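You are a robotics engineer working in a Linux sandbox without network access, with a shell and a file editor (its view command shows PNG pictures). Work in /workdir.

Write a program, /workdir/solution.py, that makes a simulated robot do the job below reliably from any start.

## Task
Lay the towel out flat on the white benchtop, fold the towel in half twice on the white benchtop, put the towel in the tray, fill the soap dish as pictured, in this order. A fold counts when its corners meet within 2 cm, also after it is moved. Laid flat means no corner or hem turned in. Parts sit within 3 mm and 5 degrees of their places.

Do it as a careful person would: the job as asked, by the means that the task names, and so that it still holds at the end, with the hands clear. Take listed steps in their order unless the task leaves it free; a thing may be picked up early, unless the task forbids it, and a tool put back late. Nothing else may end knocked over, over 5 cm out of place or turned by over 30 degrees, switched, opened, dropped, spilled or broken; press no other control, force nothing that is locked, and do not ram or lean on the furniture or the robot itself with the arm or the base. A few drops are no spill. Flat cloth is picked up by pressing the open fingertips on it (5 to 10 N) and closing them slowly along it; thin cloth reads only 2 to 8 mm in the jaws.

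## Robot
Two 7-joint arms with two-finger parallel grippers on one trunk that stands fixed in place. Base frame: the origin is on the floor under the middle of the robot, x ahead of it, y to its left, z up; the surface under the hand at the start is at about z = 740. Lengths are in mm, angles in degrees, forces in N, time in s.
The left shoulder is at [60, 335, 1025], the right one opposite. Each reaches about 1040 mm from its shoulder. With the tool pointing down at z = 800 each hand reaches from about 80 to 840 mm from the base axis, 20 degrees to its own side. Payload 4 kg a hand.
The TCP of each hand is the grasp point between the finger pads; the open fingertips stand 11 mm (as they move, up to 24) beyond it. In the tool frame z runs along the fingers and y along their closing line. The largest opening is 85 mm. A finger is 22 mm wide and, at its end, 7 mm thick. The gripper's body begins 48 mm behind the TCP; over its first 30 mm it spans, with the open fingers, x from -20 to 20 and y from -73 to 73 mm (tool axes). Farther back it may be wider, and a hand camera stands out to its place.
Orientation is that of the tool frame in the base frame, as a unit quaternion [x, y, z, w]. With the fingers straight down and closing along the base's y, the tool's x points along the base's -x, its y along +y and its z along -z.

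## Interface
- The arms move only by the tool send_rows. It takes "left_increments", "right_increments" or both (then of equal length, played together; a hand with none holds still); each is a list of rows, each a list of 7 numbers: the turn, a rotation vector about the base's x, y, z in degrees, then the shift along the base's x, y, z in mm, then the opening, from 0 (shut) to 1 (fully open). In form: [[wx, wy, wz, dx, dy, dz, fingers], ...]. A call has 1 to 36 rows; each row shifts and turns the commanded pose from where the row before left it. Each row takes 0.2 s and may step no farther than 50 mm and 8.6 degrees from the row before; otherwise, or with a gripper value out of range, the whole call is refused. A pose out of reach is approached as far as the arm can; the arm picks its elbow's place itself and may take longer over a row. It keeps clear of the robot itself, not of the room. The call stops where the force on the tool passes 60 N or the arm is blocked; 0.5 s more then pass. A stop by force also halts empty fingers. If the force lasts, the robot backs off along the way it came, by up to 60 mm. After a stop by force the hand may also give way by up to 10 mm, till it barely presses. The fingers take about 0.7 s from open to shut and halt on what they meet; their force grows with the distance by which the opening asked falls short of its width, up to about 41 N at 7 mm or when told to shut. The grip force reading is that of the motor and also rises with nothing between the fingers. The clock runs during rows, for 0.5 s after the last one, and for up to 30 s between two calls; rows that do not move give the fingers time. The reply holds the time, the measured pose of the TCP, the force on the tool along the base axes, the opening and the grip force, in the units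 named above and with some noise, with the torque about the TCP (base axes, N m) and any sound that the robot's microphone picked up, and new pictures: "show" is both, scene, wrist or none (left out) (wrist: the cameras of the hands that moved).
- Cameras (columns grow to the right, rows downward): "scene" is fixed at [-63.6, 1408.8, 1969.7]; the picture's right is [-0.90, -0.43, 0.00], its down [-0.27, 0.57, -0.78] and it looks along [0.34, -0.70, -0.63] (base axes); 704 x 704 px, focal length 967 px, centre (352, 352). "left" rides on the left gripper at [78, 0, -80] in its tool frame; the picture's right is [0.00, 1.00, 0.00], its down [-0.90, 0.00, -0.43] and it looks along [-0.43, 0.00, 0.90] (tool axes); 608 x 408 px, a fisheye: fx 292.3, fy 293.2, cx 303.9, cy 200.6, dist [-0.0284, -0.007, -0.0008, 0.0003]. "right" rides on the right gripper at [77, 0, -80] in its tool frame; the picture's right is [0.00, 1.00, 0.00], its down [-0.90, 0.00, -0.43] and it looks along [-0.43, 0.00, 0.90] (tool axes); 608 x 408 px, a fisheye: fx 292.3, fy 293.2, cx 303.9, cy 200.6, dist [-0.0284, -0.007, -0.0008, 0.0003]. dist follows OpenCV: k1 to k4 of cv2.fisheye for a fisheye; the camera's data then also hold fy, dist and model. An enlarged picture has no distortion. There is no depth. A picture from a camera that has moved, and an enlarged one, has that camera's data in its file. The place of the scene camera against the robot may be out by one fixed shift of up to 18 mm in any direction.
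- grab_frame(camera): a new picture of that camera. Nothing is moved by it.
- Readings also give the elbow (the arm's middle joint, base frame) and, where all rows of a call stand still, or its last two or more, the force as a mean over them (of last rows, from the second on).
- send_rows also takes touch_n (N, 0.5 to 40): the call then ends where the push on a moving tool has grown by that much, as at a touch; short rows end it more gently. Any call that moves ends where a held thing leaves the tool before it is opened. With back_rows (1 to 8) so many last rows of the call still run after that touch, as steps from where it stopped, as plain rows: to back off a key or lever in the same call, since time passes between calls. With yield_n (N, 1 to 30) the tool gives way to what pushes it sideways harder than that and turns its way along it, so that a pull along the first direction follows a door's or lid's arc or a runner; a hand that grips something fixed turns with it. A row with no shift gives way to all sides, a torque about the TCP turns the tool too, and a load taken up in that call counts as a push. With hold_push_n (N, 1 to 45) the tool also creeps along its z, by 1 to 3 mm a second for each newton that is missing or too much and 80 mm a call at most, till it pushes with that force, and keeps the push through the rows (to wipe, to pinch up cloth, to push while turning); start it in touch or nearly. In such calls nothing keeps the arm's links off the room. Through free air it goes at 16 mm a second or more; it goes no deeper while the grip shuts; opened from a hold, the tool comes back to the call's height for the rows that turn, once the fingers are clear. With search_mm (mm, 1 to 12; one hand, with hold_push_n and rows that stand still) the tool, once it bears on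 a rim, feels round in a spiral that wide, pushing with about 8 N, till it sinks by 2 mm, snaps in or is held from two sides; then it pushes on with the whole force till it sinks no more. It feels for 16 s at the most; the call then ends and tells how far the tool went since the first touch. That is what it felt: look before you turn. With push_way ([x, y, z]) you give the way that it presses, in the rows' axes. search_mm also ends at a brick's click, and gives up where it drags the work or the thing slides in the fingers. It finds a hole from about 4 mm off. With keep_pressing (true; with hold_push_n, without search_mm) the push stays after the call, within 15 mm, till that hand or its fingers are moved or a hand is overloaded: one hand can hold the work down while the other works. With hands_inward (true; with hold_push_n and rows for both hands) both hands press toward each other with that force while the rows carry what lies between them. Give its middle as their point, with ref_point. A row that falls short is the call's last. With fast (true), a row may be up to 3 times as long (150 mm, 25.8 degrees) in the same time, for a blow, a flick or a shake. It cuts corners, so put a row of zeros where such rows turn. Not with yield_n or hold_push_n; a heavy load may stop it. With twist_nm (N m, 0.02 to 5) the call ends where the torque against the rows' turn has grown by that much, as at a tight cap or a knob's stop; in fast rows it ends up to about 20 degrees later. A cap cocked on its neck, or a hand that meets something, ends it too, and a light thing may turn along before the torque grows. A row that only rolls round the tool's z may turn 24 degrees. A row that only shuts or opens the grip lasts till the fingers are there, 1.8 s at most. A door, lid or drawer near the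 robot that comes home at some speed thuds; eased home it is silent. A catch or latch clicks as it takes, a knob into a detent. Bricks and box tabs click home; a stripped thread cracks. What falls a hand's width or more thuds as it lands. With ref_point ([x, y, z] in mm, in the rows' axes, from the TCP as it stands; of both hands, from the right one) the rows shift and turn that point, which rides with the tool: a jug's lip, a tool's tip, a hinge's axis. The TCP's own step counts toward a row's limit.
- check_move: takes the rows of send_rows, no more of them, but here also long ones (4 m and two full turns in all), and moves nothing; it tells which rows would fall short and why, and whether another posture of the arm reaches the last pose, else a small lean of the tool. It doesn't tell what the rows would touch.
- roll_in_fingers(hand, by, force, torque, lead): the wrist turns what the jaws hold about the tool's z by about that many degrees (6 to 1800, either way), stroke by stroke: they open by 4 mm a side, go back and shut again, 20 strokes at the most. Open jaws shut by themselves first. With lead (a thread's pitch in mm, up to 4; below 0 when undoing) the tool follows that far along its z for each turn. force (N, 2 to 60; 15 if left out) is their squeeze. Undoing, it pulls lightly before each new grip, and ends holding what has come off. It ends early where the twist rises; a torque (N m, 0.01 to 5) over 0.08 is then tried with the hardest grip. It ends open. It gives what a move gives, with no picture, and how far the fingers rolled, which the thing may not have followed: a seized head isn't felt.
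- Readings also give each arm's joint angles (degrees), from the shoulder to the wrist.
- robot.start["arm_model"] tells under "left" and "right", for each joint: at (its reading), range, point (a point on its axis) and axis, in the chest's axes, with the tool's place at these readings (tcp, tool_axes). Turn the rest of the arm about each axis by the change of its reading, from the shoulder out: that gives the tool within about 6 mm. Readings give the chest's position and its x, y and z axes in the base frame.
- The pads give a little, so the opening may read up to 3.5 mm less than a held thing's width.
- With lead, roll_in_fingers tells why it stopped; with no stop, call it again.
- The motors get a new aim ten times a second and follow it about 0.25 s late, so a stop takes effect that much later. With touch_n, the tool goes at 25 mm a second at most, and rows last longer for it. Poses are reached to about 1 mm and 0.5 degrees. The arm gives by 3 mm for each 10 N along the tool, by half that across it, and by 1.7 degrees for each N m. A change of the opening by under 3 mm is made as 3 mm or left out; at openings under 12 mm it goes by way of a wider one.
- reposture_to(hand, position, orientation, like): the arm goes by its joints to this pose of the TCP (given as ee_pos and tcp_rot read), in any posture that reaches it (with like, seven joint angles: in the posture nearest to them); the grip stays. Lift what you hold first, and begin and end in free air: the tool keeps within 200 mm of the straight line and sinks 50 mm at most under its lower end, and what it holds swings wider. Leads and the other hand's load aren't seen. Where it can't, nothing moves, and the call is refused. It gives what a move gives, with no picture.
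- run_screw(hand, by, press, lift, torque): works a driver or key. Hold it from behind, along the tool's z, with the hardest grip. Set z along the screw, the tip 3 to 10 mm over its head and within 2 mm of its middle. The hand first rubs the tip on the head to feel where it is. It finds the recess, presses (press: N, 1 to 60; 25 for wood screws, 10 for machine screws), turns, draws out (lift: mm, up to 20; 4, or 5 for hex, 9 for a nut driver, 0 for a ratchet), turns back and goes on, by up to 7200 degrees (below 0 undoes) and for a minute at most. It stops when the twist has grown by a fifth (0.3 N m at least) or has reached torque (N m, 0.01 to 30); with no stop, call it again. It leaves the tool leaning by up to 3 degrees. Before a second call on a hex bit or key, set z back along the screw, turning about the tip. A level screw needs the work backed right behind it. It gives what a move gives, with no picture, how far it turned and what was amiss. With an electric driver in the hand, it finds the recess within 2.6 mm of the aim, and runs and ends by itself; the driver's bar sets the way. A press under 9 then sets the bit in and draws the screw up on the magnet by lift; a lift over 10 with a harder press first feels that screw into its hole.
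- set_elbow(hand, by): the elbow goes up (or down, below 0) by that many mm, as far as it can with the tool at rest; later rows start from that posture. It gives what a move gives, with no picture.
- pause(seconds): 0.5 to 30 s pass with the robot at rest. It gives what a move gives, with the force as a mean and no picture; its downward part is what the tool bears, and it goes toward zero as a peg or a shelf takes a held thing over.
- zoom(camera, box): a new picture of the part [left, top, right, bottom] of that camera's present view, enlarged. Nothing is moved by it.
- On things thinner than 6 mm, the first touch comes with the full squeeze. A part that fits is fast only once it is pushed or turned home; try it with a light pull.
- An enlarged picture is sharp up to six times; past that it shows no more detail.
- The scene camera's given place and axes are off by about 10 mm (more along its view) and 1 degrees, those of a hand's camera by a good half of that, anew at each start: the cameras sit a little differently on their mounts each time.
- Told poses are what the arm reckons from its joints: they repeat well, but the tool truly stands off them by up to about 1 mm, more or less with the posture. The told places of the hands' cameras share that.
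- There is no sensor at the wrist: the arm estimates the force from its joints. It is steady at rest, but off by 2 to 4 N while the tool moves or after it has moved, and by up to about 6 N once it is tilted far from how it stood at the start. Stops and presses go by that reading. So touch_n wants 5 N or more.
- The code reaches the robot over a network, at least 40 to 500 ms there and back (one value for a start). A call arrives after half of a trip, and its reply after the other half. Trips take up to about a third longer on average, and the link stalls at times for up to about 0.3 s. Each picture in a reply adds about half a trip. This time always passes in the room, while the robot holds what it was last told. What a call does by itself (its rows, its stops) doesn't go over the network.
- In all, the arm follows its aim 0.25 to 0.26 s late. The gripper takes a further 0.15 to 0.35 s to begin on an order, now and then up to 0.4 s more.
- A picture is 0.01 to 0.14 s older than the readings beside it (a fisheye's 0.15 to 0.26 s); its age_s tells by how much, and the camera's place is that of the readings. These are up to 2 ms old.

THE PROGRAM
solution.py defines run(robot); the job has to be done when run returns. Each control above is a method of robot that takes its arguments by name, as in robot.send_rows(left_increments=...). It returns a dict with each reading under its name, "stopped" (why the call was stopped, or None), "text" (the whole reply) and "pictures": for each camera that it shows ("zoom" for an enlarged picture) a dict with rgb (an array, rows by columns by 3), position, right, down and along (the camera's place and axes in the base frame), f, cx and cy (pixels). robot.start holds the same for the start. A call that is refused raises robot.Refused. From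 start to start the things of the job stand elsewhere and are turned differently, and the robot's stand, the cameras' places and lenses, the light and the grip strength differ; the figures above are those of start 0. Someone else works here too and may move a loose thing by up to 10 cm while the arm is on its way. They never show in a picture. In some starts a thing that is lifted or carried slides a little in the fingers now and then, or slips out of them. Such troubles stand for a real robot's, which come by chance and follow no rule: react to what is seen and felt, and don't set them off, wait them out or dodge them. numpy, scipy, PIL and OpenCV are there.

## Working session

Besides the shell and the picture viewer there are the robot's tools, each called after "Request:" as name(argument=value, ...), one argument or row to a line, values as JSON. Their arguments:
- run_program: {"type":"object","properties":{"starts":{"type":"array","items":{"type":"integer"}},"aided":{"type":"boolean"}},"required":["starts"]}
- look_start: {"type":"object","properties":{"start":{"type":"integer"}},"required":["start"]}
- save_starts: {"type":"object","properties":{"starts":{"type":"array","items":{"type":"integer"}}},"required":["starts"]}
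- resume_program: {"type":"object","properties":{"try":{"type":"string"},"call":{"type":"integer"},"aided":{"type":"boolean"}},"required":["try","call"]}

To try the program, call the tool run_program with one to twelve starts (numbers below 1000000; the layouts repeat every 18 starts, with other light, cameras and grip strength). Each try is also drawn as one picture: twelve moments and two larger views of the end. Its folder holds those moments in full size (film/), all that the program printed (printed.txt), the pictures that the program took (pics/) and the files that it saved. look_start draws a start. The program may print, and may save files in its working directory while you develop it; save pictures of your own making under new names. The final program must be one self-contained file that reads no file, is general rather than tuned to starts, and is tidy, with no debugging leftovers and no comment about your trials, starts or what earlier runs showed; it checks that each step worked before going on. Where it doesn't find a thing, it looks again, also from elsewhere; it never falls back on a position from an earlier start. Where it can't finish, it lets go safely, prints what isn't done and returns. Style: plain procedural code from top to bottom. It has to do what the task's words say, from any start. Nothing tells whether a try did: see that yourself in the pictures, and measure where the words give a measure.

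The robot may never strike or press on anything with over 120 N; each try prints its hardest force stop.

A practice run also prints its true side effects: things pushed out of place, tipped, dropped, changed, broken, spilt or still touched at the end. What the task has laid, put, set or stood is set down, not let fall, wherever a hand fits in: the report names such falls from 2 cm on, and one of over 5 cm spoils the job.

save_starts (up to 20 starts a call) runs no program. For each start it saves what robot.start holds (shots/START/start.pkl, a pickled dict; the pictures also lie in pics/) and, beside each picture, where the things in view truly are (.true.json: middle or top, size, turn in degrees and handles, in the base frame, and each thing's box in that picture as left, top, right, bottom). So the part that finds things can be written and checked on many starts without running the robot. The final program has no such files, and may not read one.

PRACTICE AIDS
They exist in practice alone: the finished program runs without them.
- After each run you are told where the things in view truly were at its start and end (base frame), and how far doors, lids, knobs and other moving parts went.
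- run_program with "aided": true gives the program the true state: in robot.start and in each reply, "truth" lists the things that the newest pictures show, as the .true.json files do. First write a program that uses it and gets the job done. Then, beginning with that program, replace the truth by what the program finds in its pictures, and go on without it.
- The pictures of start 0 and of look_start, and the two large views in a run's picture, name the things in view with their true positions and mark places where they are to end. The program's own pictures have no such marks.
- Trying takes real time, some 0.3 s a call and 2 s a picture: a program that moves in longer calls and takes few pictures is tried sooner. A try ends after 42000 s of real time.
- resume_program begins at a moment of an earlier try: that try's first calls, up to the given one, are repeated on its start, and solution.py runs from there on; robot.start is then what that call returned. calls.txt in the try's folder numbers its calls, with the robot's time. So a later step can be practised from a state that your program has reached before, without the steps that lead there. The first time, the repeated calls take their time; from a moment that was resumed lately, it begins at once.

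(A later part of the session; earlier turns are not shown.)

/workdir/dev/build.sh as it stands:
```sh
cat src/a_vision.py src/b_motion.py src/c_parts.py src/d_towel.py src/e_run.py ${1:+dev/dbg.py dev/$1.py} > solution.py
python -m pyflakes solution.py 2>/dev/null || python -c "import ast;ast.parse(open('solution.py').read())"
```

```bash
cd /workdir; wc -l src/*; cat src/b_motion.py src/c_parts.py
```

```text
  358 src/a_vision.py
  283 src/b_motion.py
  243 src/c_parts.py
  615 src/d_towel.py
   47 src/e_run.py
 1546 total


# ---------------------------------------------------------------- moving

def pose(hand):
    return vec(*S['reply'][hand + '_ee_pos']), Rotation.from_quat(S['reply'][hand + '_tcp_rot'])


def width_of(hand):
    return S['reply'][hand + '_width']


def finger_reach(width):
    """How far the fingertips stand beyond the TCP at this opening."""
    return np.sqrt(57.15 ** 2 - (width / 2 - 5.2) ** 2) - 32.5


def tip_of(hand):
    """Place of the fingertips, with their height over the bench."""
    position, turn = pose(hand)
    return position + turn.apply([0, 0, finger_reach(width_of(hand))]) - [0, 0, BENCH]


def middle_yaw(hand, place):
    """The yaw in the middle of the last joint's range. The fingers close along yaw + 90."""
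    return heading(np.asarray(place)[:2] - SHOULDER[hand][:2]) - 10 * SIDE[hand] + 180


def yaw_of(hand):
    position, turn = pose(hand)
    middle = middle_yaw(hand, position)
    return middle + wrap(heading(turn.apply([0, 1, 0])) - 90 - middle)


def yaw_to_close(hand, place, way, later_turn=0.0):
    """Of the two yaws that close the fingers along a way, the one that leaves room for a later turn."""
    middle = middle_yaw(hand, place) - later_turn / 2
    return middle + wrap(heading(way) - 90 - middle, 180)


def reach_margin(hand, position, fingers):
    """By how much the wrist is neither too near the shoulder nor too far from it."""
    arm = length(position - 310 * fingers - SHOULDER[hand])
    return min(arm - 256, 715 - arm)


def within_reach(hand, position, fingers):
    """Whether the arm, elbow up, reaches this TCP position with the fingers pointing this way."""
    if reach_margin(hand, position, fingers) < 0:
        return False
    arm = position - 310 * fingers - SHOULDER[hand]
    bend = np.arccos(np.clip((length(arm) ** 2 + 314 ** 2 - 420 ** 2) / (2 * 314 * length(arm)), -1, 1))
    rise = np.arcsin(unit(arm)[2]) - bend
    return vec(*(unit(arm[:2]) * np.cos(rise)), np.sin(rise)) @ fingers > np.cos(np.radians(111))


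def hand_pose(hand, tip, yaw, lean=(0.0, 0.0), width=0.0, level=False):
    """TCP pose that puts the lowest fingertip at tip, with the wrist leaning the way of lean by its length.

    The wrist leans further toward the shoulder, or away from it, where the arm would not reach.
    With level, it leans only so that both fingertips stay equally high.
    """
    tip = vec(*tip) + [0, 0, BENCH]
    middle = middle_yaw(hand, tip)
    yaw = np.clip(yaw, middle - 145, middle + 145)
    homeward, extra = unit((SHOULDER[hand] - tip)[:2]), 0
    if level:
        side = along(yaw) * np.copysign(1, homeward @ along(yaw))
        homeward, lean = side * max(homeward @ side, 0.5), side * (side @ lean)
    for _ in range(76):
        tilt = homeward * extra + lean
        turn = (Rotation.from_rotvec([-tilt[1], tilt[0], 0], degrees=True)
                * Rotation.from_euler('yz', [180, yaw], degrees=True))
        axes = turn.as_matrix()
        position = tip - axes[:, 2] * finger_reach(width) + [0, 0, 11 * abs(axes[2, 0]) + 7 * abs(axes[2, 1])]
        if within_reach(hand, position, axes[:, 2]):
            break
        extra += 1 if length(position - 310 * axes[:, 2] - SHOULDER[hand]) > 256 else -1
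    return position, turn


def lean_at(hand, place, other=None):
    """Leans that keep the hand off what stands at the back of the bench, and off the other hand."""
    back = np.interp(place[0] - S['edge'], (210, 300), (0, 20))
    aside = 0 if other is None else np.interp(abs(other[1] - place[1]), (60, 260), (27, 0))
    return vec(-back, SIDE[hand] * aside)


def move(paths, step=45.0, rows=1, rest=0, **options):
    """Drive each hand through its list of (position, turn, opening); None keeps what was."""
    now = {hand: (*pose(hand), S['asked'][hand]) for hand in paths}
    plan = {hand: [] for hand in paths}
    for goals in zip(*paths.values()):
        legs = {}
        for hand, goal in zip(paths, goals):
            old = now[hand]
            new = now[hand] = tuple(o if g is None else g for g, o in zip(goal, old))
            legs[hand] = ((new[1] * old[1].inv()).as_rotvec(degrees=True), new[0] - old[0], old[2], new[2])
        count = max(rows, *(int(np.ceil(max(length(w) / 8.3, length(d) / step))) for w, d, _, _ in legs.values()))
        for hand, (w, d, first, last) in legs.items():
            plan[hand] += [[*w / count, *d / count, (first + (last - first) * (i + 1) / count) / 85]
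                           for i in range(count)]
    for hand in paths:
        S['asked'][hand] = now[hand][2]
        plan[hand] = np.array(plan[hand] + [[0] * 6 + [now[hand][2] / 85]] * rest, float).tolist()
    for first in range(0, len(plan[hand]), 36):
        S['reply'] = S['robot'].send_rows(**{h + '_increments': plan[h][first:first + 36] for h in paths}, **options)
        if S['reply']['stopped']:
            break
    if options:
        return bool(S['reply']['stopped'])
    for hand in paths:
        if length(pose(hand)[0] - now[hand][0]) > 20:
            raise Mishap(f"the {hand} hand did not get there: {S['reply']['stopped'] or 'out of reach'}")
    return False


def shift(hands, by, **options):
    return move({hand: [(pose(hand)[0] + by, None, None)] for hand in hands}, **options)


def grip(hands, width, **options):
    return move({hand: [(None, None, width)] for hand in hands}, **options)


def fly(goals, clear=110.0):
    """Take hands over everything on the bench to their goals (tip, yaw, lean, width, level)."""
    paths = {}
    for hand, (tip, yaw, lean, width, level) in goals.items():
        start, first_yaw = tip_of(hand), yaw_of(hand)
        up = vec(*start[:2], max(start[2], clear))
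        over = vec(*tip[:2], max(tip[2], clear))
        halfway = (up + over) / 2
        paths[hand] = [(pose(hand)[0] + up - start, None, None),
                       (*hand_pose(hand, halfway, (first_yaw + yaw) / 2, lean_at(hand, halfway)), width),
                       (*hand_pose(hand, over, yaw, lean, width, level), width),
                       (*hand_pose(hand, tip, yaw, lean, width, level), width)]
    move(paths)


def parked(hand):
    return vec(330, 580 * SIDE[hand], 340), 180, vec(0, 0), 85, False


def posture_for(hand, position, turn):
    """Joint angles for a pose with the elbow up and the last joint near the middle of its range."""
    model = S['robot'].start['arm_model'][hand]
    bearing = heading(position - SHOULDER[hand])
    joints = vec(-SIDE[hand] * bearing, 40, -20, 70, 10, 70, SIDE[hand] * bearing)
    for _ in range(60):
        spin, offset, axes, points = np.eye(3), vec(*S['robot'].start['chest position']), [], []
        for axis, point, angle in zip(model['axis'], model['point'], joints - model['at']):
            axes.append(spin @ axis)
            points.append(spin @ point + offset)
            own = Rotation.from_rotvec(unit(axis) * angle, degrees=True).as_matrix()
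            spin, offset = spin @ own, offset + spin @ (point - own @ point)
        tcp = spin @ model['tcp'] + offset
        twist = turn * Rotation.from_matrix(spin @ np.array(model['tool_axes']).T).inv()
        jacobian = np.array([np.r_[np.cross(a, tcp - p), 300 * a] for a, p in zip(axes, points)]).T
        jacobian[:, 2] = 0
        change = np.degrees(np.linalg.solve(jacobian.T @ jacobian + 100 * np.eye(7),
                                            jacobian.T @ np.r_[position - tcp, 300 * twist.as_rotvec()]))
        joints += change / max(1, np.abs(change).max() / 15)
    return joints


def take_posture(hand, goal):
    position, turn = hand_pose(hand, *goal)
    try:
        S['reply'] = S['robot'].reposture_to(hand=hand, position=position.tolist(), orientation=turn.as_quat().tolist(),
                                             like=posture_for(hand, position, turn).tolist())
    except S['robot'].Refused:
        fly({hand: goal})


def unwind(hand):
    """Park an empty hand and bring its arm back to the usual posture."""
    try:
        fly({hand: parked(hand)})
    except Mishap:
        shift([hand], vec(0, 100 * SIDE[hand], max(0, 120 - tip_of(hand)[2])), touch_n=25)
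    if tip_of(hand)[2] > 100:
        take_posture(hand, parked(hand))


def travel(goals, clear=110.0):
    """Fly empty hands to their goals. An arm that has wound itself up is first unwound."""
    for hand in goals:
        joints = np.abs(S['reply'][hand + '_joint angles'])
        if joints[0] > 125 or joints[2] > 70 or joints[4] > 100:
            unwind(hand)
    fly(goals, clear)


# ---------------------------------------------------------------- looking

def photo(box=None, hand='right'):
    """A picture from a hand's camera: the whole view, or a box of it enlarged."""
    if box is None:
        picture = S['robot'].grab_frame(camera=hand)['pictures'][hand]
    else:
        picture = S['robot'].zoom(camera=hand, box=[int(v) for v in box])['pictures']['zoom']
    return dict(picture, position=vec(*picture['position']), tool=pose(hand)[1], hand=hand)


def close_up(whole, place, height, radius):
    """An enlarged picture of what lies round a place."""
    point = vec(*place, BENCH + height)
    half = int(np.clip(radius * whole['f'] / length(point - whole['position']), 36, 150))
    middle = np.clip(project(whole, point), half, np.array(whole['rgb'].shape[1::-1]) - half).astype(int)
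    return photo(np.r_[middle - half, middle + half])


def look_down(place, height, hand='right'):
    """Hold a camera high over a place; gives the whole view and its middle enlarged."""
    travel({hand: (vec(place[0] - 50, place[1], height), 180, vec(-13, 0), 85, False)})
    return photo(None, hand), photo([152, 0, 456, 304], hand)


def survey():
    """Find the bench's front and right edges, the towel and the tray."""
    for x, y in ((490, -80), (430, -40), (540, -130)):
        travel({'right': (vec(x, y, 480), 180, vec(-18, 0), 85, False)})
        picture, low = photo(), vec(150, -700)
        learn_white(picture, (450, -400), (750, 400))
        view = plan_view(picture, low, (950, 700), 0, 2.0)
        towel = biggest_outline(cloth_mask(view), low, 2.0)
        if towel is None:
            continue
        row, column = ((towel.min(0) - low) / 2).astype(int)
        front = first_line(view[:, 150:550], row, 0.72)
        right = front and first_line(view[front + 10:front + 160].swapaxes(0, 1).copy(), column - 80, 0.95)
        tray = right and find_tray(picture, (low[0] + 2 * front, towel[:, 1].mean()), (1000, 700))
        if tray:
            S['edge'], S['right end'] = low + (2 * front, 2 * right)
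            S['tray'], S['towel'] = tray, towel
            return
    raise GiveUp('the bench, the towel and the tray were not all found')


def find_parts():
    """Where the soap dish's loose parts lie, seen from high up. Those not seen are looked for from elsewhere."""
    low, high = vec(S['edge'] + 20, S['right end'] + 20), vec(S['edge'] + 520, S['right end'] + 640)
    wanted, found = [name for name in PARTS if name not in S['fitted']], {}

    def search(picture, names):
        places, total = dict(found), 0.0
        for name in names:
            place, fit = spot_part(picture, name, low, high, 1.0, taken=places.values())
            if fit > 0.45:
                places[name], total = place, total + fit
        return total, places

    for dx, dy in ((200, 250), (150, 150), (260, 380), (330, 200)):
        picture = look_down((S['edge'] + dx, S['right end'] + dy), 400)[1]
        for names in (('soap', 'grid', 'loofah'), ('dish', 'lid')):
            names = [name for name in names if name in wanted and name not in found]
            found = max((search(picture, order) for order in (names, names[::-1])), key=lambda result: result[0])[1]
        if len(found) == len(wanted):
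            S['parts'] = found
            return
    raise GiveUp('not found: ' + ', '.join(name for name in wanted if name not in found))


def calibrate():
    """Work out how the right camera sits on its hand, by looking at the soap from five sides."""
    for _ in range(3):
        soap, pictures = S['parts']['soap'], []
        x = min(soap[0] - 50, S['edge'] + 150)
        for tip, yaw, lean in (((x, soap[1] + 230, 340), 180, -13), ((x, soap[1] - 200, 340), 180, -13),
                               ((*soap, 120), 270, 0), ((*soap, 120), 180, 0), ((*soap, 120), 90, 0)):
            travel({'right': (vec(*tip), yaw, vec(lean, 0), 85, False)})
            pictures.append(close_up(photo(), soap, 8, 70))
        for _ in range(2):
            places = [spot_part(picture, 'soap', soap - 30, soap + 30, 0.7)[0] for picture in pictures]
            sights = [(picture, project(picture, vec(*fit_rim(picture, 'soap', place)[0], BENCH + 8)))
                      for picture, place in zip(pictures, places)]
            S['mount']['right'], miss = fit_mount(sights, soap)
        if miss < 0.8:
            return
        S['mount']['right'] = np.zeros(6)
        find_parts()
    raise GiveUp('the camera could not be calibrated')


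# ---------------------------------------------------------------- the soap dish's parts

def tray_outline():
    middle, bearing = S['tray']
    u = along(bearing)
    return np.float32([middle + 138 * a * u + 113 * b * across(u) for a, b in ((1, 1), (1, -1), (-1, -1), (-1, 1))])


def room_at(place, without):
    """Distance from a place to the nearest other part, or to the towel."""
    gaps = [length(place - other) - PARTS[name]['radius'] for name, other in S['parts'].items() if name != without]
    return min(gaps + [-depth_in(S['towel'], place)])


def best_grip(name, places):
    """The yaw and turn that reach all these places and leave the fingers and the camera most room."""
    def merit(yaw, turn):
        fingers = turn.apply([0, 0, 1])
        if not all(within_reach('right', vec(*place, BENCH + z), fingers) for place in places for z in (30, 120)):
            return -1000
        out = PARTS[name]['grip'] / 2 + 14
        room = min(room_at(place + sign * out * along(yaw + 90), name) for place in places for sign in (1, -1))
        camera = max(place[0] - 100 * along(yaw)[0] for place in places) - S['edge']
        return min(room, 28) - 0.2 * max(0, camera - 380) - 57 * length(fingers[:2]) - abs(yaw - 180) / 100

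    return max(((yaw, hand_pose('right', (*place, height), yaw, level=True)[1]) for yaw in range(75, 286, 15)
                for place in places for height in (0, 110)), key=lambda choice: merit(*choice))


def hover_camera(place, yaw, height, width):
    """Hold the right camera straight over a place and take the whole view."""
    travel({'right': (vec(*(place + 78 * along(yaw)), height), yaw, vec(0, 0), width, False)}, clear=95)
    return photo()


def measure(whole, name, guess):
    """The exact middle of a part that should lie near guess, or None."""
    picture = close_up(whole, guess, PARTS[name]['rim'], 80)
    place, fit = spot_part(picture, name, guess - 35, guess + 35, 0.7)
    if fit < (0.15 if name == 'loofah' else 0.3):
        return None
    place, share = fit_rim(picture, name, place)
    return place if share > 0.5 else None


def pick_part(name, goal):
    """Grip a part by its top, with a yaw that also suits the goal. Gives that yaw."""
    part = PARTS[name]
    yaw, turn = best_grip(name, [S['parts'][name], goal])
    wide = min(part['grip'] + 16, 85)
    place = measure(hover_camera(S['parts'][name], yaw, 110, wide), name, S['parts'][name])
    if place is None:
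        raise Mishap(f'the {name} is not where it was')
    S['parts'][name] = place
    fingers = turn.apply([0, 0, finger_reach(part['grip'])])
    position = vec(*place, BENCH + part['hold']) - fingers
    move({'right': [(position + [0, 0, 95], turn, wide), (position + [0, 0, 56 - part['hold']], turn, wide)]})
    if move({'right': [(position, turn, wide)]}, step=5, touch_n=10):
        raise Mishap(f'the fingers met something beside the {name}')
    grip(['right'], part['grip'] - part['squeeze'], rest=2)
    S['held'], S['foot'] = name, vec(*place, BENCH) - pose('right')[0]
    check_part()
    return yaw


def check_part():
    """A part keeps the jaws wider than asked for as long as it is between them."""
    if S['reply']['stopped']:
        grip(['right'], S['asked']['right'], rows=2, rest=3, touch_n=30)
    if width_of('right') < S['asked']['right'] + 1.0:
        name, S['held'] = S['held'], None
        raise Mishap(f'the {name} is not in the fingers')


def foot_of_part():
    """Where the middle of the held part's foot is, with its height over the bench."""
    return pose('right')[0] + S['foot'] - [0, 0, BENCH]


def clearance(name, start, goal):
    """How high a part must be lifted to pass what lies between two places."""
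    path = np.linspace(start, goal, 40)
    heights = [PARTS[other]['height'] + 12 for other, place in S['parts'].items() if other != name
               and np.linalg.norm(path - place, axis=1).min() < PARTS[name]['radius'] + PARTS[other]['radius'] + 16]
    on_towel = max(depth_in(S['towel'], point) for point in path[8:]) > -45
    return max(heights + [85 if on_towel else 14])


def carry_part(goal, lift):
    """Take the held part's foot over a place, at this height above the bench."""
    foot = foot_of_part()
    top = max(foot[2], lift)
    path = (vec(*foot[:2], top), vec(*goal, top), vec(*goal, lift))
    try:
        move({'right': [(pose('right')[0] + point - foot, None, None) for point in path]}, step=25)
    finally:
        check_part()


def find_in_hand():
    """See where the held part really sits in the fingers; it may have slid. The loofah is squeezed out of round."""
    name, foot = S['held'], foot_of_part()
    picture = close_up(photo(), foot[:2], foot[2] + PARTS[name]['rim'], 80)
    place, fit = spot_in_fingers(picture, name, foot)
    if fit < 0.35:
        raise Mishap(f'the {name} is not seen in the fingers')
    if name != 'loofah':
        place = fit_rim(picture, name, place, foot[2])[0]
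    S['foot'][:2] += place - foot[:2]


def let_go_of_part():
    S['held'] = None
    grip(['right'], min(85, width_of('right') + 14), rows=2, rest=2)
    shift(['right'], vec(0, 0, max(0, 100 - tip_of('right')[2])), step=30)


def put_part_down(goal, lift):
    """Carry the held part to a place on the bench, lower it until it stands, and let go."""
    carry_part(goal, lift)
    for _ in range(2):
        if foot_of_part()[2] > 3:
            shift(['right'], vec(0, 0, -foot_of_part()[2]), step=5, touch_n=8)
    if foot_of_part()[2] > 20:
        check_part()
        raise Mishap(f"something lies where the {S['held']} was to go")
    S['parts'][S['held']] = goal
    let_go_of_part()


def move_part(name, goal):
    pick_part(name, goal)
    put_part_down(goal, clearance(name, S['parts'][name], goal))


def empty_hand():
    """After a mishap: a part that is still held is set down where there is room."""
    for tries in range(3):
        with suppress(Mishap):
            if S['held']:
                put_part_down(free_place(S['held'], S['right end'] + 450, foot_of_part()[:2] - 70 * tries), 90)
            else:
                let_go_of_part()
            return


def free_place(name, leftmost, near):
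    """A roomy place on the bench for a part, no further left than leftmost."""
    places = [vec(x, y) for x in np.arange(S['edge'] + 45, S['edge'] + 311, 8)
              for y in np.arange(S['right end'] + 42, max(leftmost, S['right end'] + 43), 8)
              if length((x, y) - SHOULDER['right'][:2]) < 675
              and (name == 'dish' or length((x, y) - S['dish home']) > 60)]
    places = sorted(places, key=lambda p: min(room_at(p, name), 65) - 0.01 * length(p - near) - 0.03 * p[1])
    return max(places[::-1][:200], key=lambda p: min(room_at(p, name), 65) - 0.1 * clearance(name, near, p))


def put_dish_back():
    home = S['dish home']
    for _ in range(5):
        find_parts()
        goal = max((home + r * along(a) for r in (0, 15, 30) for a in range(0, 360, 30)),
                   key=lambda p: min(room_at(p, 'dish'), 55))
        if length(S['parts']['dish'] - home) < 40 or room_at(goal, 'dish') < 42:
            return
        try:
            move_part('dish', goal)
        except Mishap:
            empty_hand()


def make_room():
    """Move parts that lie where the towel is to be spread to the right end of the bench."""
    limit = max(min(S['left end'] - 555, folding_place()[1] - 305), S['right end'] + 80)
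    limits = {name: limit - 35 * (name == 'dish') for name in PARTS}
    for _ in range(12):
        inside = [name for name, place in S['parts'].items()
                  if place[1] > limits[name] + 8 and place[0] < S['edge'] + 410]
        if not inside:
            return
        name = 'dish' if 'dish' in inside else min(inside, key=lambda n: S['parts'][n][1])
        try:
            move_part(name, free_place(name, limits[name], S['parts'][name]))
            if len(inside) == 1:
                find_parts()
        except Mishap:
            empty_hand()
            find_parts()
    raise GiveUp('no room could be made for the towel')


def insert_part(name):
    """Carry a part to the dish, lower it into the mouth and let go."""
    part, dish = PARTS[name], S['parts']['dish']
    yaw = pick_part(name, dish)
    rim = PARTS['dish']['rim']
    carry_part(dish + 78 * along(yaw), rim + 30)
    dish = measure(photo(), 'dish', dish)
    if dish is None:
        raise Mishap('the dish is not where it was')
    S['parts']['dish'] = dish
    find_in_hand()
    position = vec(*dish, BENCH + rim) - S['foot']
    move({'right': [(position + [0, 0, 25], None, None), (position + [0, 0, 5], None, None)]}, step=25)
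    move({'right': [(position + [0, 0, 3], None, None)]})
    shift(['right'], vec(0, 0, -part['enters'] - 6), step=2, touch_n=7)
    if position[2] - pose('right')[0][2] < part['enters'] - 2.5:
        raise Mishap(f'the {name} did not go into the dish')
    if name == 'lid':
        shift(['right'], vec(0, 0, 0), rows=5, hold_push_n=12)
    else:
        shift(['right'], vec(0, 0, max(1.5, rim + 0.5 - tip_of('right')[2])))
    let_go_of_part()


def sits_in_dish(name):
    """Whether the part is seen in its seat: by its rim round the dish's middle, and the grid by its slats."""
    dish = S['parts']['dish']
    picture = close_up(hover_camera(dish, 180, 130, 85), dish, 50, 70)
    dish, fit = spot_part(picture, 'lid' if name == 'lid' else 'dish', dish - 12, dish + 12, 0.7,
                          PARTS['lid']['seat'] * (name == 'lid'))
    if name == 'lid':
        return fit > 0.42 and length(dish - S['parts']['dish']) < 8
    patch = np.nan_to_num(plan_view(picture, dish - 16, dish + 16, 17, 0.5))
    slats = np.median(np.abs(cv2.GaussianBlur(patch[..., 2], (0, 0), 2) - cv2.GaussianBlur(patch[..., 2], (0, 0), 6.3)))
    if name == 'grid':
        return fit > 0.2 and slats > 0.024 and np.median(patch[..., 1]) > 0.025
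    return slats < 0.024 and spot_part(picture, name, dish - 8, dish + 8, 0.7, PARTS[name]['seat'])[1] > 0.42


def fit_part(name):
    for _ in range(6):
        try:
            insert_part(name)
        except Mishap:
            empty_hand()
        if sits_in_dish(name):
            S['fitted'].append(name)
            del S['parts'][name]
            return
        find_parts()
    raise GiveUp(f'the {name} could not be put in')
```

```bash
cd /workdir; sh dev/build.sh; cp solution.py dev/clean_058_pre.py; grep -h "DROP" runs/057_start*/log.txt | sed 's/^[^D]*DROP/DROP/' | sort -k2,3 | cut -c1-200
```

```text
DROP loofah A -0.08 -0.38 (60.0) (-0.61,-0.65,-25.4)
DROP loofah A -0.15 -1.15 (59.6) (0.60,-0.34,-24.6)
DROP loofah A -0.16 -0.12 (60.4) (0.74,-0.11,-24.4)
DROP loofah A -0.32 0.41 (59.6) (0.23,0.43,-25.0)
DROP loofah A -0.33 0.28 (60.0) (-0.78,-0.63,-23.8)
DROP loofah A -0.45 -0.01 (60.4) (-0.27,-0.16,-25.4)
DROP loofah A -0.47 -0.19 (60.4) (-0.78,-0.34,-25.1)
DROP loofah A -0.50 0.22 (60.0) (-1.40,-0.22,-24.3)
DROP loofah A -0.55 -0.25 (60.0) (-0.39,-0.42,-25.4)
DROP loofah A -1.25 -0.20 (59.9) (-2.14,0.05,-25.1)
DROP loofah A -1.46 0.29 (59.6) (-0.91,0.14,-25.5)
DROP loofah A -1.50 -0.49 (60.5) (-2.10,0.33,-24.8)
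DROP loofah A -1.85 0.67 (60.1) (-1.37,0.19,-26.1)
DROP loofah A -1.92 0.30 (59.3) (-1.39,0.48,-24.9)
DROP loofah A -1.93 -0.16 (60.1) (-1.30,-0.36,-26.2)
DROP loofah A -2.02 -0.02 (58.7) (-1.58,-0.26,-26.0)
DROP loofah A -2.46 -0.84 (59.3) (-2.63,-1.04,-25.2)
DROP loofah A -3.51 -0.08 (59.2) (-4.0,0.27,-24.7)
DROP loofah A -3.87 0.28 (59.7) (-3.2,0.15,-24.5)
DROP loofah A 0.27 -0.43 (60.8) (0.82,-0.20,-24.6)
DROP loofah A 0.52 0.01 (58.8) (0.88,0.26,-25.3)
DROP loofah B -0.11 -0.34 (46.0,49.2,52.4,55.2,58.4,58.4) (-0.57,0.43,-25.4)
DROP loofah B -0.23 0.17 (45.6,48.8,51.6,55.5,58.9,61.6) (1.20,-0.08,-23.8)
DROP loofah B -0.33 -1.78 (46.0,49.2,52.0,55.2,58.0,58.0) (0.33,-1.05,-25.0)
DROP loofah B -0.41 -0.01 (45.1,49.2,52.4,55.6,58.3,61.6) (-0.31,0.44,-25.8)
DROP loofah B -0.50 -0.28 (46.0,49.2,52.0,55.2,58.3,58.3) (-0.67,-0.64,-25.2)
DROP loofah B -0.60 -0.16 (46.0,49.2,52.0,55.2,58.0,58.0) (-0.85,-0.14,-25.1)
DROP loofah B -0.80 0.12 (45.1,49.2,52.5,55.1,58.5,58.5) (-1.81,0.15,-24.7)
DROP loofah B -0.93 0.90 (46.5,49.3,52.4,55.2,58.5,61.3) (-0.29,1.06,-24.9)
DROP loofah B -1.00 0.06 (45.6,48.8,51.6,55.6,58.8,58.8) (-1.22,0.33,-24.7)
DROP loofah B -1.03 0.55 (46.4,49.2,52.4,55.2,58.4,58.4) (0.33,0.03,-24.4)
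DROP loofah B -1.06 -0.30 (46.4,49.2,52.4,55.3,58.3,61.2) (-0.46,-0.91,-24.8)
DROP loofah B -1.13 0.71 (45.9,49.3,52.1,55.2,58.0,58.0) (-1.04,0.22,-24.5)
DROP loofah B -1.21 0.20 (46.4,49.3,52.4,55.2,58.3,58.3) (-0.61,-0.10,-24.0)
DROP loofah B -1.51 -0.88 (46.0,48.8,51.9,54.8,58.1,58.1) (-1.86,-1.67,-24.3)
DROP loofah B -1.81 -0.20 (46.4,49.2,52.4,55.3,58.0,58.0) (-1.90,-0.40,-25.8)
DROP loofah B -1.86 0.27 (46.0,49.2,52.1,55.3,58.0,58.0) (-1.07,0.14,-25.8)
DROP loofah B -1.89 -0.92 (46.4,49.2,52.4,55.3,58.3,58.3) (-1.53,-0.83,-24.9)
DROP loofah B -3.13 -0.63 (45.2,48.5,52.4,55.6,58.5,58.5) (-4.1,-0.46,-25.2)
DROP loofah B -3.60 -0.12 (45.6,48.8,51.7,55.6,58.8,58.8) (-3.1,0.03,-25.3)
DROP loofah B 0.12 -0.33 (45.6,48.4,52.4,55.5,58.4,58.4) (-0.31,-0.28,-24.5)
DROP loofah B 1.32 1.08 (46.4,49.2,52.4,55.2,58.4,61.2) (-0.87,0.55,-25.9)
DROP loofah C -0.10 -0.06 (47.6,50.8,53.6,56.8,59.6,59.6) (-0.29,-0.08,-25.6)
DROP loofah C -0.10 -0.18 (46.8,50.0,54.0,56.8,60.0,60.0) (0.52,-0.75,-23.6)
DROP loofah C -0.12 0.23 (47.5,50.9,53.5,56.9,59.5,59.5) (-0.27,-0.17,-25.6)
DROP loofah C -0.30 -0.09 (47.2,49.9,53.2,56.4,59.2,59.2) (-0.52,0.23,-26.0)
DROP loofah C -0.36 0.29 (46.7,50.7,54.0,56.8,60.0,60.0) (-0.51,0.24,-24.6)
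DROP loofah C -0.46 0.29 (47.5,50.4,53.5,56.9,59.5,59.5) (0.16,0.33,-25.3)
DROP loofah C -0.55 -0.10 (47.3,50.1,53.2,57.1,59.9,59.9) (-0.58,0.27,-24.8)
DROP loofah C -0.73 -2.24 (46.8,50.8,53.6,56.8,59.6,59.6) (-0.90,-1.24,-25.2)
DROP loofah C -0.74 -1.47 (47.6,50.4,53.6,56.8,59.6,59.6) (-0.47,-0.54,-25.4)
DROP loofah C -0.75 -0.25 (47.6,50.4,53.5,56.3,59.6,59.6) (-0.64,0.17,-25.4)
DROP loofah C -0.78 -0.47 (46.8,50.7,53.5,56.8,59.6,59.6) (0.38,-0.04,-25.2)
DROP loofah C -0.84 -0.18 (46.8,50.9,54.0,56.9,60.0,60.0) (-0.11,0.23,-24.8)
DROP loofah C -0.98 0.63 (47.7,50.3,53.6,56.2,59.6,59.6) (-0.21,0.73,-26.1)
DROP loofah C -1.41 0.22 (47.1,50.4,53.2,56.4,59.3,59.3) (-1.56,0.76,-25.5)
DROP loofah C -1.49 0.04 (46.9,50.8,53.9,56.8,60.1,60.1) (-0.40,0.48,-25.3)
DROP loofah C -1.64 0.47 (47.1,50.0,53.2,57.2,60.0,60.0) (-1.49,0.90,-24.8)
DROP loofah C -1.80 0.31 (46.9,50.8,53.9,56.8,60.1,60.1) (-2.49,-0.38,-24.5)
DROP loofah C -2.13 0.69 (47.1,50.4,53.2,56.4,59.3,59.3) (-3.6,-0.29,-25.6)
DROP loofah C -2.96 -0.60 (47.3,50.0,53.2,57.1,60.0,60.0) (-1.95,-0.24,-25.3)
DROP loofah C -3.48 0.52 (47.6,50.3,53.6,56.4,59.7,59.7) (-2.84,0.57,-25.0)
DROP loofah C 0.03 0.21 (47.6,50.4,53.2,56.4,59.2,59.2) (-0.82,-0.50,-23.7)
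DROP loofah C 0.05 0.88 (47.6,50.4,53.6,56.4,59.6,59.6) (0.46,0.27,-26.5)
DROP loofah D -0.10 0.23 (60.0,60.0) (1.82,0.23,-24.3)
DROP loofah D -0.18 -0.18 (60.4,60.4) (-1.18,-0.41,-24.9)
DROP loofah D -0.22 0.03 (60.4,60.4) (-0.70,0.29,-25.3)
DROP loofah D -0.23 0.68 (59.2,59.2) (-0.01,-0.15,-25.1)
DROP loofah D -0.32 -0.06 (60.0,60.0) (-0.39,0.08,-25.2)
DROP loofah D -0.40 1.68 (60.4,60.4) (0.33,0.53,-25.5)
DROP loofah D -0.59 -0.03 (59.6,59.6) (0.17,-0.20,-24.7)
DROP loofah D -0.87 0.22 (61.2,61.2) (-1.38,0.20,-24.2)
DROP loofah D -0.96 0.26 (58.3,58.3) (-1.13,-1.23,-26.7)
DROP loofah D -0.99 0.45 (59.2,59.2) (-0.80,0.30,-25.3)
DROP loofah D -1.01 -0.23 (60.5,60.5) (-0.50,0.32,-26.2)
DROP loofah D -1.85 -0.82 (60.1,60.1) (-1.18,-1.30,-25.1)
DROP loofah D -1.91 -0.69 (59.7,59.7) (-1.60,-0.71,-24.7)
DROP loofah D -1.94 0.25 (61.3,61.3) (-0.94,0.97,-25.2)
DROP loofah D -1.99 -0.18 (60.4,60.4) (-0.60,-0.48,-24.1)
DROP loofah D -2.16 -0.01 (61.2,58.3) (-1.29,0.04,-24.9)
DROP loofah D -2.30 -1.24 (60.0,60.0) (-1.58,-0.77,-24.6)
DROP loofah D -3.39 0.41 (60.0,60.0) (-2.96,0.84,-25.3)
DROP loofah D -3.80 0.60 (60.4,60.4) (-4.6,0.65,-25.2)
DROP loofah D 0.08 -1.84 (60.4,60.4) (0.30,-0.84,-25.6)
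DROP loofah D 0.29 -0.07 (60.4,60.4) (-0.79,-0.31,-25.1)
DROP loofah D 0.33 0.21 (59.6,59.6) (-0.27,0.77,-25.8)
DROP soap A -0.12 0.51 (61.2) (0.61,0.31,-28.6)
DROP soap A -0.18 -0.09 (61.6) (0.61,-0.34,-28.8)
DROP soap A -0.24 -0.46 (61.3) (0.84,-0.04,-28.5)
DROP soap A -0.29 -0.14 (61.2) (-1.70,0.87,-28.6)
DROP soap A -0.53 -0.68 (62.1) (0.04,-0.50,-28.7)
DROP soap A -1.10 0.38 (61.2) (-0.05,0.29,-27.4)
DROP soap A -1.70 -0.25 (61.2) (-1.28,-0.69,-29.8)
DROP soap A -1.78 0.10 (61.0) (0.16,0.13,-28.3)
DROP soap A -11.25 3.08 (61.6) (0.53,-0.40,-28.5)
DROP soap A -2.24 4.00 (61.4) (0.01,0.07,-28.0)
DROP soap A -3.52 2.54 (61.6) (-0.80,-0.40,-27.5)
DROP soap A 0.08 0.46 (62.0) (-0.87,0.21,-28.8)
DROP soap A 0.22 0.06 (61.2) (0.68,0.14,-28.1)
DROP soap A 0.42 0.31 (61.2) (-0.87,-0.21,-29.5)
DROP soap A 0.46 0.12 (61.2) (-0.84,-0.24,-27.7)
DROP soap A 0.63 0.22 (62.4) (-0.51,0.36,-28.6)
DROP soap A 0.65 -3.60 (61.6) (1.25,0.13,-29.0)
DROP soap A 0.83 1.07 (61.6) (0.96,0.55,-29.2)
DROP soap A 1.09 -5.46 (61.6) (-0.66,-0.12,-29.4)
DROP soap A 1.25 -0.72 (61.2) (0.81,-0.55,-28.7)
DROP soap A 2.24 13.06 (61.6) (-1.99,0.70,-28.3)
DROP soap A 2.55 -13.00 (61.6) (0.68,0.34,-28.4)
DROP soap A 6.82 1.29 (62.7) (-0.61,-0.23,-28.9)
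DROP soap B -0.04 -0.37 (49.2,52.4,61.2) (1.05,-0.06,-28.2)
DROP soap B -0.08 -2.21 (48.8,52.8,61.6) (-1.28,-0.07,-29.0)
DROP soap B -0.17 11.36 (49.3,52.4,61.3) (0.79,-0.25,-28.9)
DROP soap B -0.24 0.24 (49.2,52.5,61.0) (-0.11,-0.19,-27.1)
DROP soap B -0.35 -0.27 (48.7,52.9,61.6) (0.17,-0.57,-28.4)
DROP soap B -0.74 -1.11 (49.2,52.1,61.2) (-0.49,-0.38,-27.8)
DROP soap B -0.85 14.10 (49.2,52.4,62.4) (0.32,0.36,-29.7)
DROP soap B -1.57 -0.80 (49.5,52.4,61.6) (-0.45,0.32,-28.7)
DROP soap B -1.75 1.46 (49.2,52.4,61.2) (-0.14,0.67,-28.7)
DROP soap B -9.41 -4.09 (49.1,52.4,61.2) (0.12,-0.28,-28.6)
DROP soap B 0.11 2.53 (49.2,52.4,61.2) (-0.46,-0.12,-28.5)
DROP soap B 0.16 5.96 (49.1,52.4,61.2) (0.01,-0.04,-28.6)
DROP soap B 0.20 1.04 (49.2,52.4,61.2) (0.29,-0.22,-27.4)
DROP soap B 0.38 0.15 (49.1,52.4,61.2) (0.61,-0.36,-29.0)
DROP soap B 0.44 -1.44 (49.2,52.4,61.2) (-0.90,-0.19,-28.8)
DROP soap B 0.54 0.23 (49.2,52.5,61.0) (0.34,0.30,-28.0)
DROP soap B 0.62 -0.49 (49.2,52.4,61.2) (1.08,-0.21,-29.1)
DROP soap B 0.98 2.79 (49.2,52.4,61.2) (-0.01,0.35,-29.3)
DROP soap B 1.73 0.28 (50.0,52.8,60.8) (-0.05,-0.48,-27.6)
DROP soap B 1.95 13.31 (49.2,52.1,61.2) (0.16,0.01,-28.2)
DROP soap B 3.31 12.84 (49.6,52.8,61.6) (1.99,0.29,-29.0)
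DROP soap C -0.27 -0.72 (47.6,50.7,53.5,61.6) (0.41,-0.46,-28.4)
DROP soap C -0.44 -0.07 (48.0,50.8,53.9,62.0) (-0.65,-0.25,-28.2)
DROP soap C -0.48 0.24 (47.2,50.4,53.2,62.4) (0.17,0.18,-29.2)
DROP soap C -0.80 -0.06 (47.2,50.4,53.2,61.2) (-0.37,-0.36,-28.8)
DROP soap C -1.08 -5.48 (47.3,49.9,53.9,62.0) (0.02,-0.20,-28.9)
DROP soap C -1.52 -0.14 (47.7,50.4,53.6,61.6) (-0.40,-0.20,-28.5)
DROP soap C -1.75 0.69 (47.1,50.4,53.2,61.2) (-1.48,-1.24,-29.4)
DROP soap C -6.58 13.14 (47.2,50.4,53.2,61.2) (-0.27,-0.64,-28.8)
DROP soap C 0.03 0.10 (47.3,50.4,53.2,61.3) (-0.08,-0.06,-28.2)
DROP soap C 0.05 -0.96 (47.1,51.1,54.0,61.2) (-0.74,0.09,-27.8)
DROP soap C 0.08 0.04 (47.3,50.3,53.2,61.2) (1.00,-0.70,-29.0)
DROP soap C 0.15 0.06 (47.4,50.3,53.3,61.0) (0.40,0.39,-28.4)
DROP soap C 0.48 0.71 (47.2,50.8,53.6,61.6) (0.31,-0.48,-27.6)
DROP soap C 0.49 -0.40 (47.6,50.3,53.6,61.5) (0.00,-0.50,-28.8)
DROP soap C 0.72 1.52 (47.2,49.9,54.0,61.9) (0.89,0.41,-28.2)
DROP soap C 0.77 -5.33 (47.6,50.8,53.6,61.6) (0.89,-0.19,-28.9)
DROP soap C 1.05 -7.14 (48.0,50.8,54.0,62.0) (0.27,-0.01,-28.0)
DROP soap C 1.08 -0.15 (47.2,50.0,53.2,61.2) (0.97,0.13,-29.2)
DROP soap C 1.08 -0.41 (47.3,50.3,53.2,61.2) (1.21,-0.46,-28.0)
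DROP soap C 1.16 -0.28 (47.2,50.4,53.2,61.2) (0.28,0.21,-27.9)
DROP soap C 1.26 -4.56 (47.6,50.4,53.6,61.6) (0.57,0.03,-28.5)
DROP soap C 4.20 5.88 (47.4,50.0,53.3,61.0) (0.17,0.17,-28.7)
DROP soap C 5.52 -12.23 (47.2,50.4,53.2,62.4) (0.61,-0.29,-29.3)
DROP soap D -0.12 0.44 (55.2,61.2) (0.61,0.42,-29.1)
DROP soap D -0.14 0.90 (55.2,61.3) (0.46,0.28,-28.3)
DROP soap D -0.15 0.21 (53.3,61.0) (0.25,0.30,-27.4)
DROP soap D -0.50 0.72 (53.2,61.6) (-0.46,-0.10,-28.5)
DROP soap D -0.54 -0.33 (52.9,61.6) (0.04,-0.36,-28.7)
DROP soap D -0.70 -0.06 (55.2,61.2) (0.30,-0.54,-28.0)
DROP soap D -0.92 0.62 (55.2,61.2) (-1.79,0.17,-28.4)
DROP soap D -1.16 0.26 (52.4,62.3) (-0.93,-0.44,-28.1)
DROP soap D -1.41 -0.02 (52.8,61.6) (-2.28,-0.53,-28.9)
DROP soap D -2.91 5.24 (55.3,61.2) (-0.16,0.22,-28.2)
DROP soap D 0.14 1.23 (52.8,61.6) (0.13,-0.21,-28.3)
DROP soap D 0.22 0.20 (52.8,62.8) (-0.14,0.20,-28.8)
DROP soap D 0.35 -0.21 (55.1,61.0) (1.30,0.58,-28.7)
DROP soap D 0.44 -0.46 (53.2,61.2) (-0.19,0.29,-28.6)
DROP soap D 0.56 6.46 (52.8,61.6) (1.13,-0.01,-28.9)
DROP soap D 0.72 -4.50 (52.8,61.6) (1.56,0.22,-28.7)
DROP soap D 0.87 0.36 (52.4,61.6) (0.40,0.48,-29.7)
DROP soap D 0.89 -5.43 (55.3,61.2) (-2.01,0.57,-29.4)
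DROP soap D 1.55 2.61 (53.2,61.2) (0.74,-0.16,-29.1)
DROP soap D 6.48 -6.38 (55.3,61.2) (1.14,-0.23,-28.4)
DROP soap D 8.10 -12.47 (53.2,61.2) (0.26,-0.29,-28.3)
```

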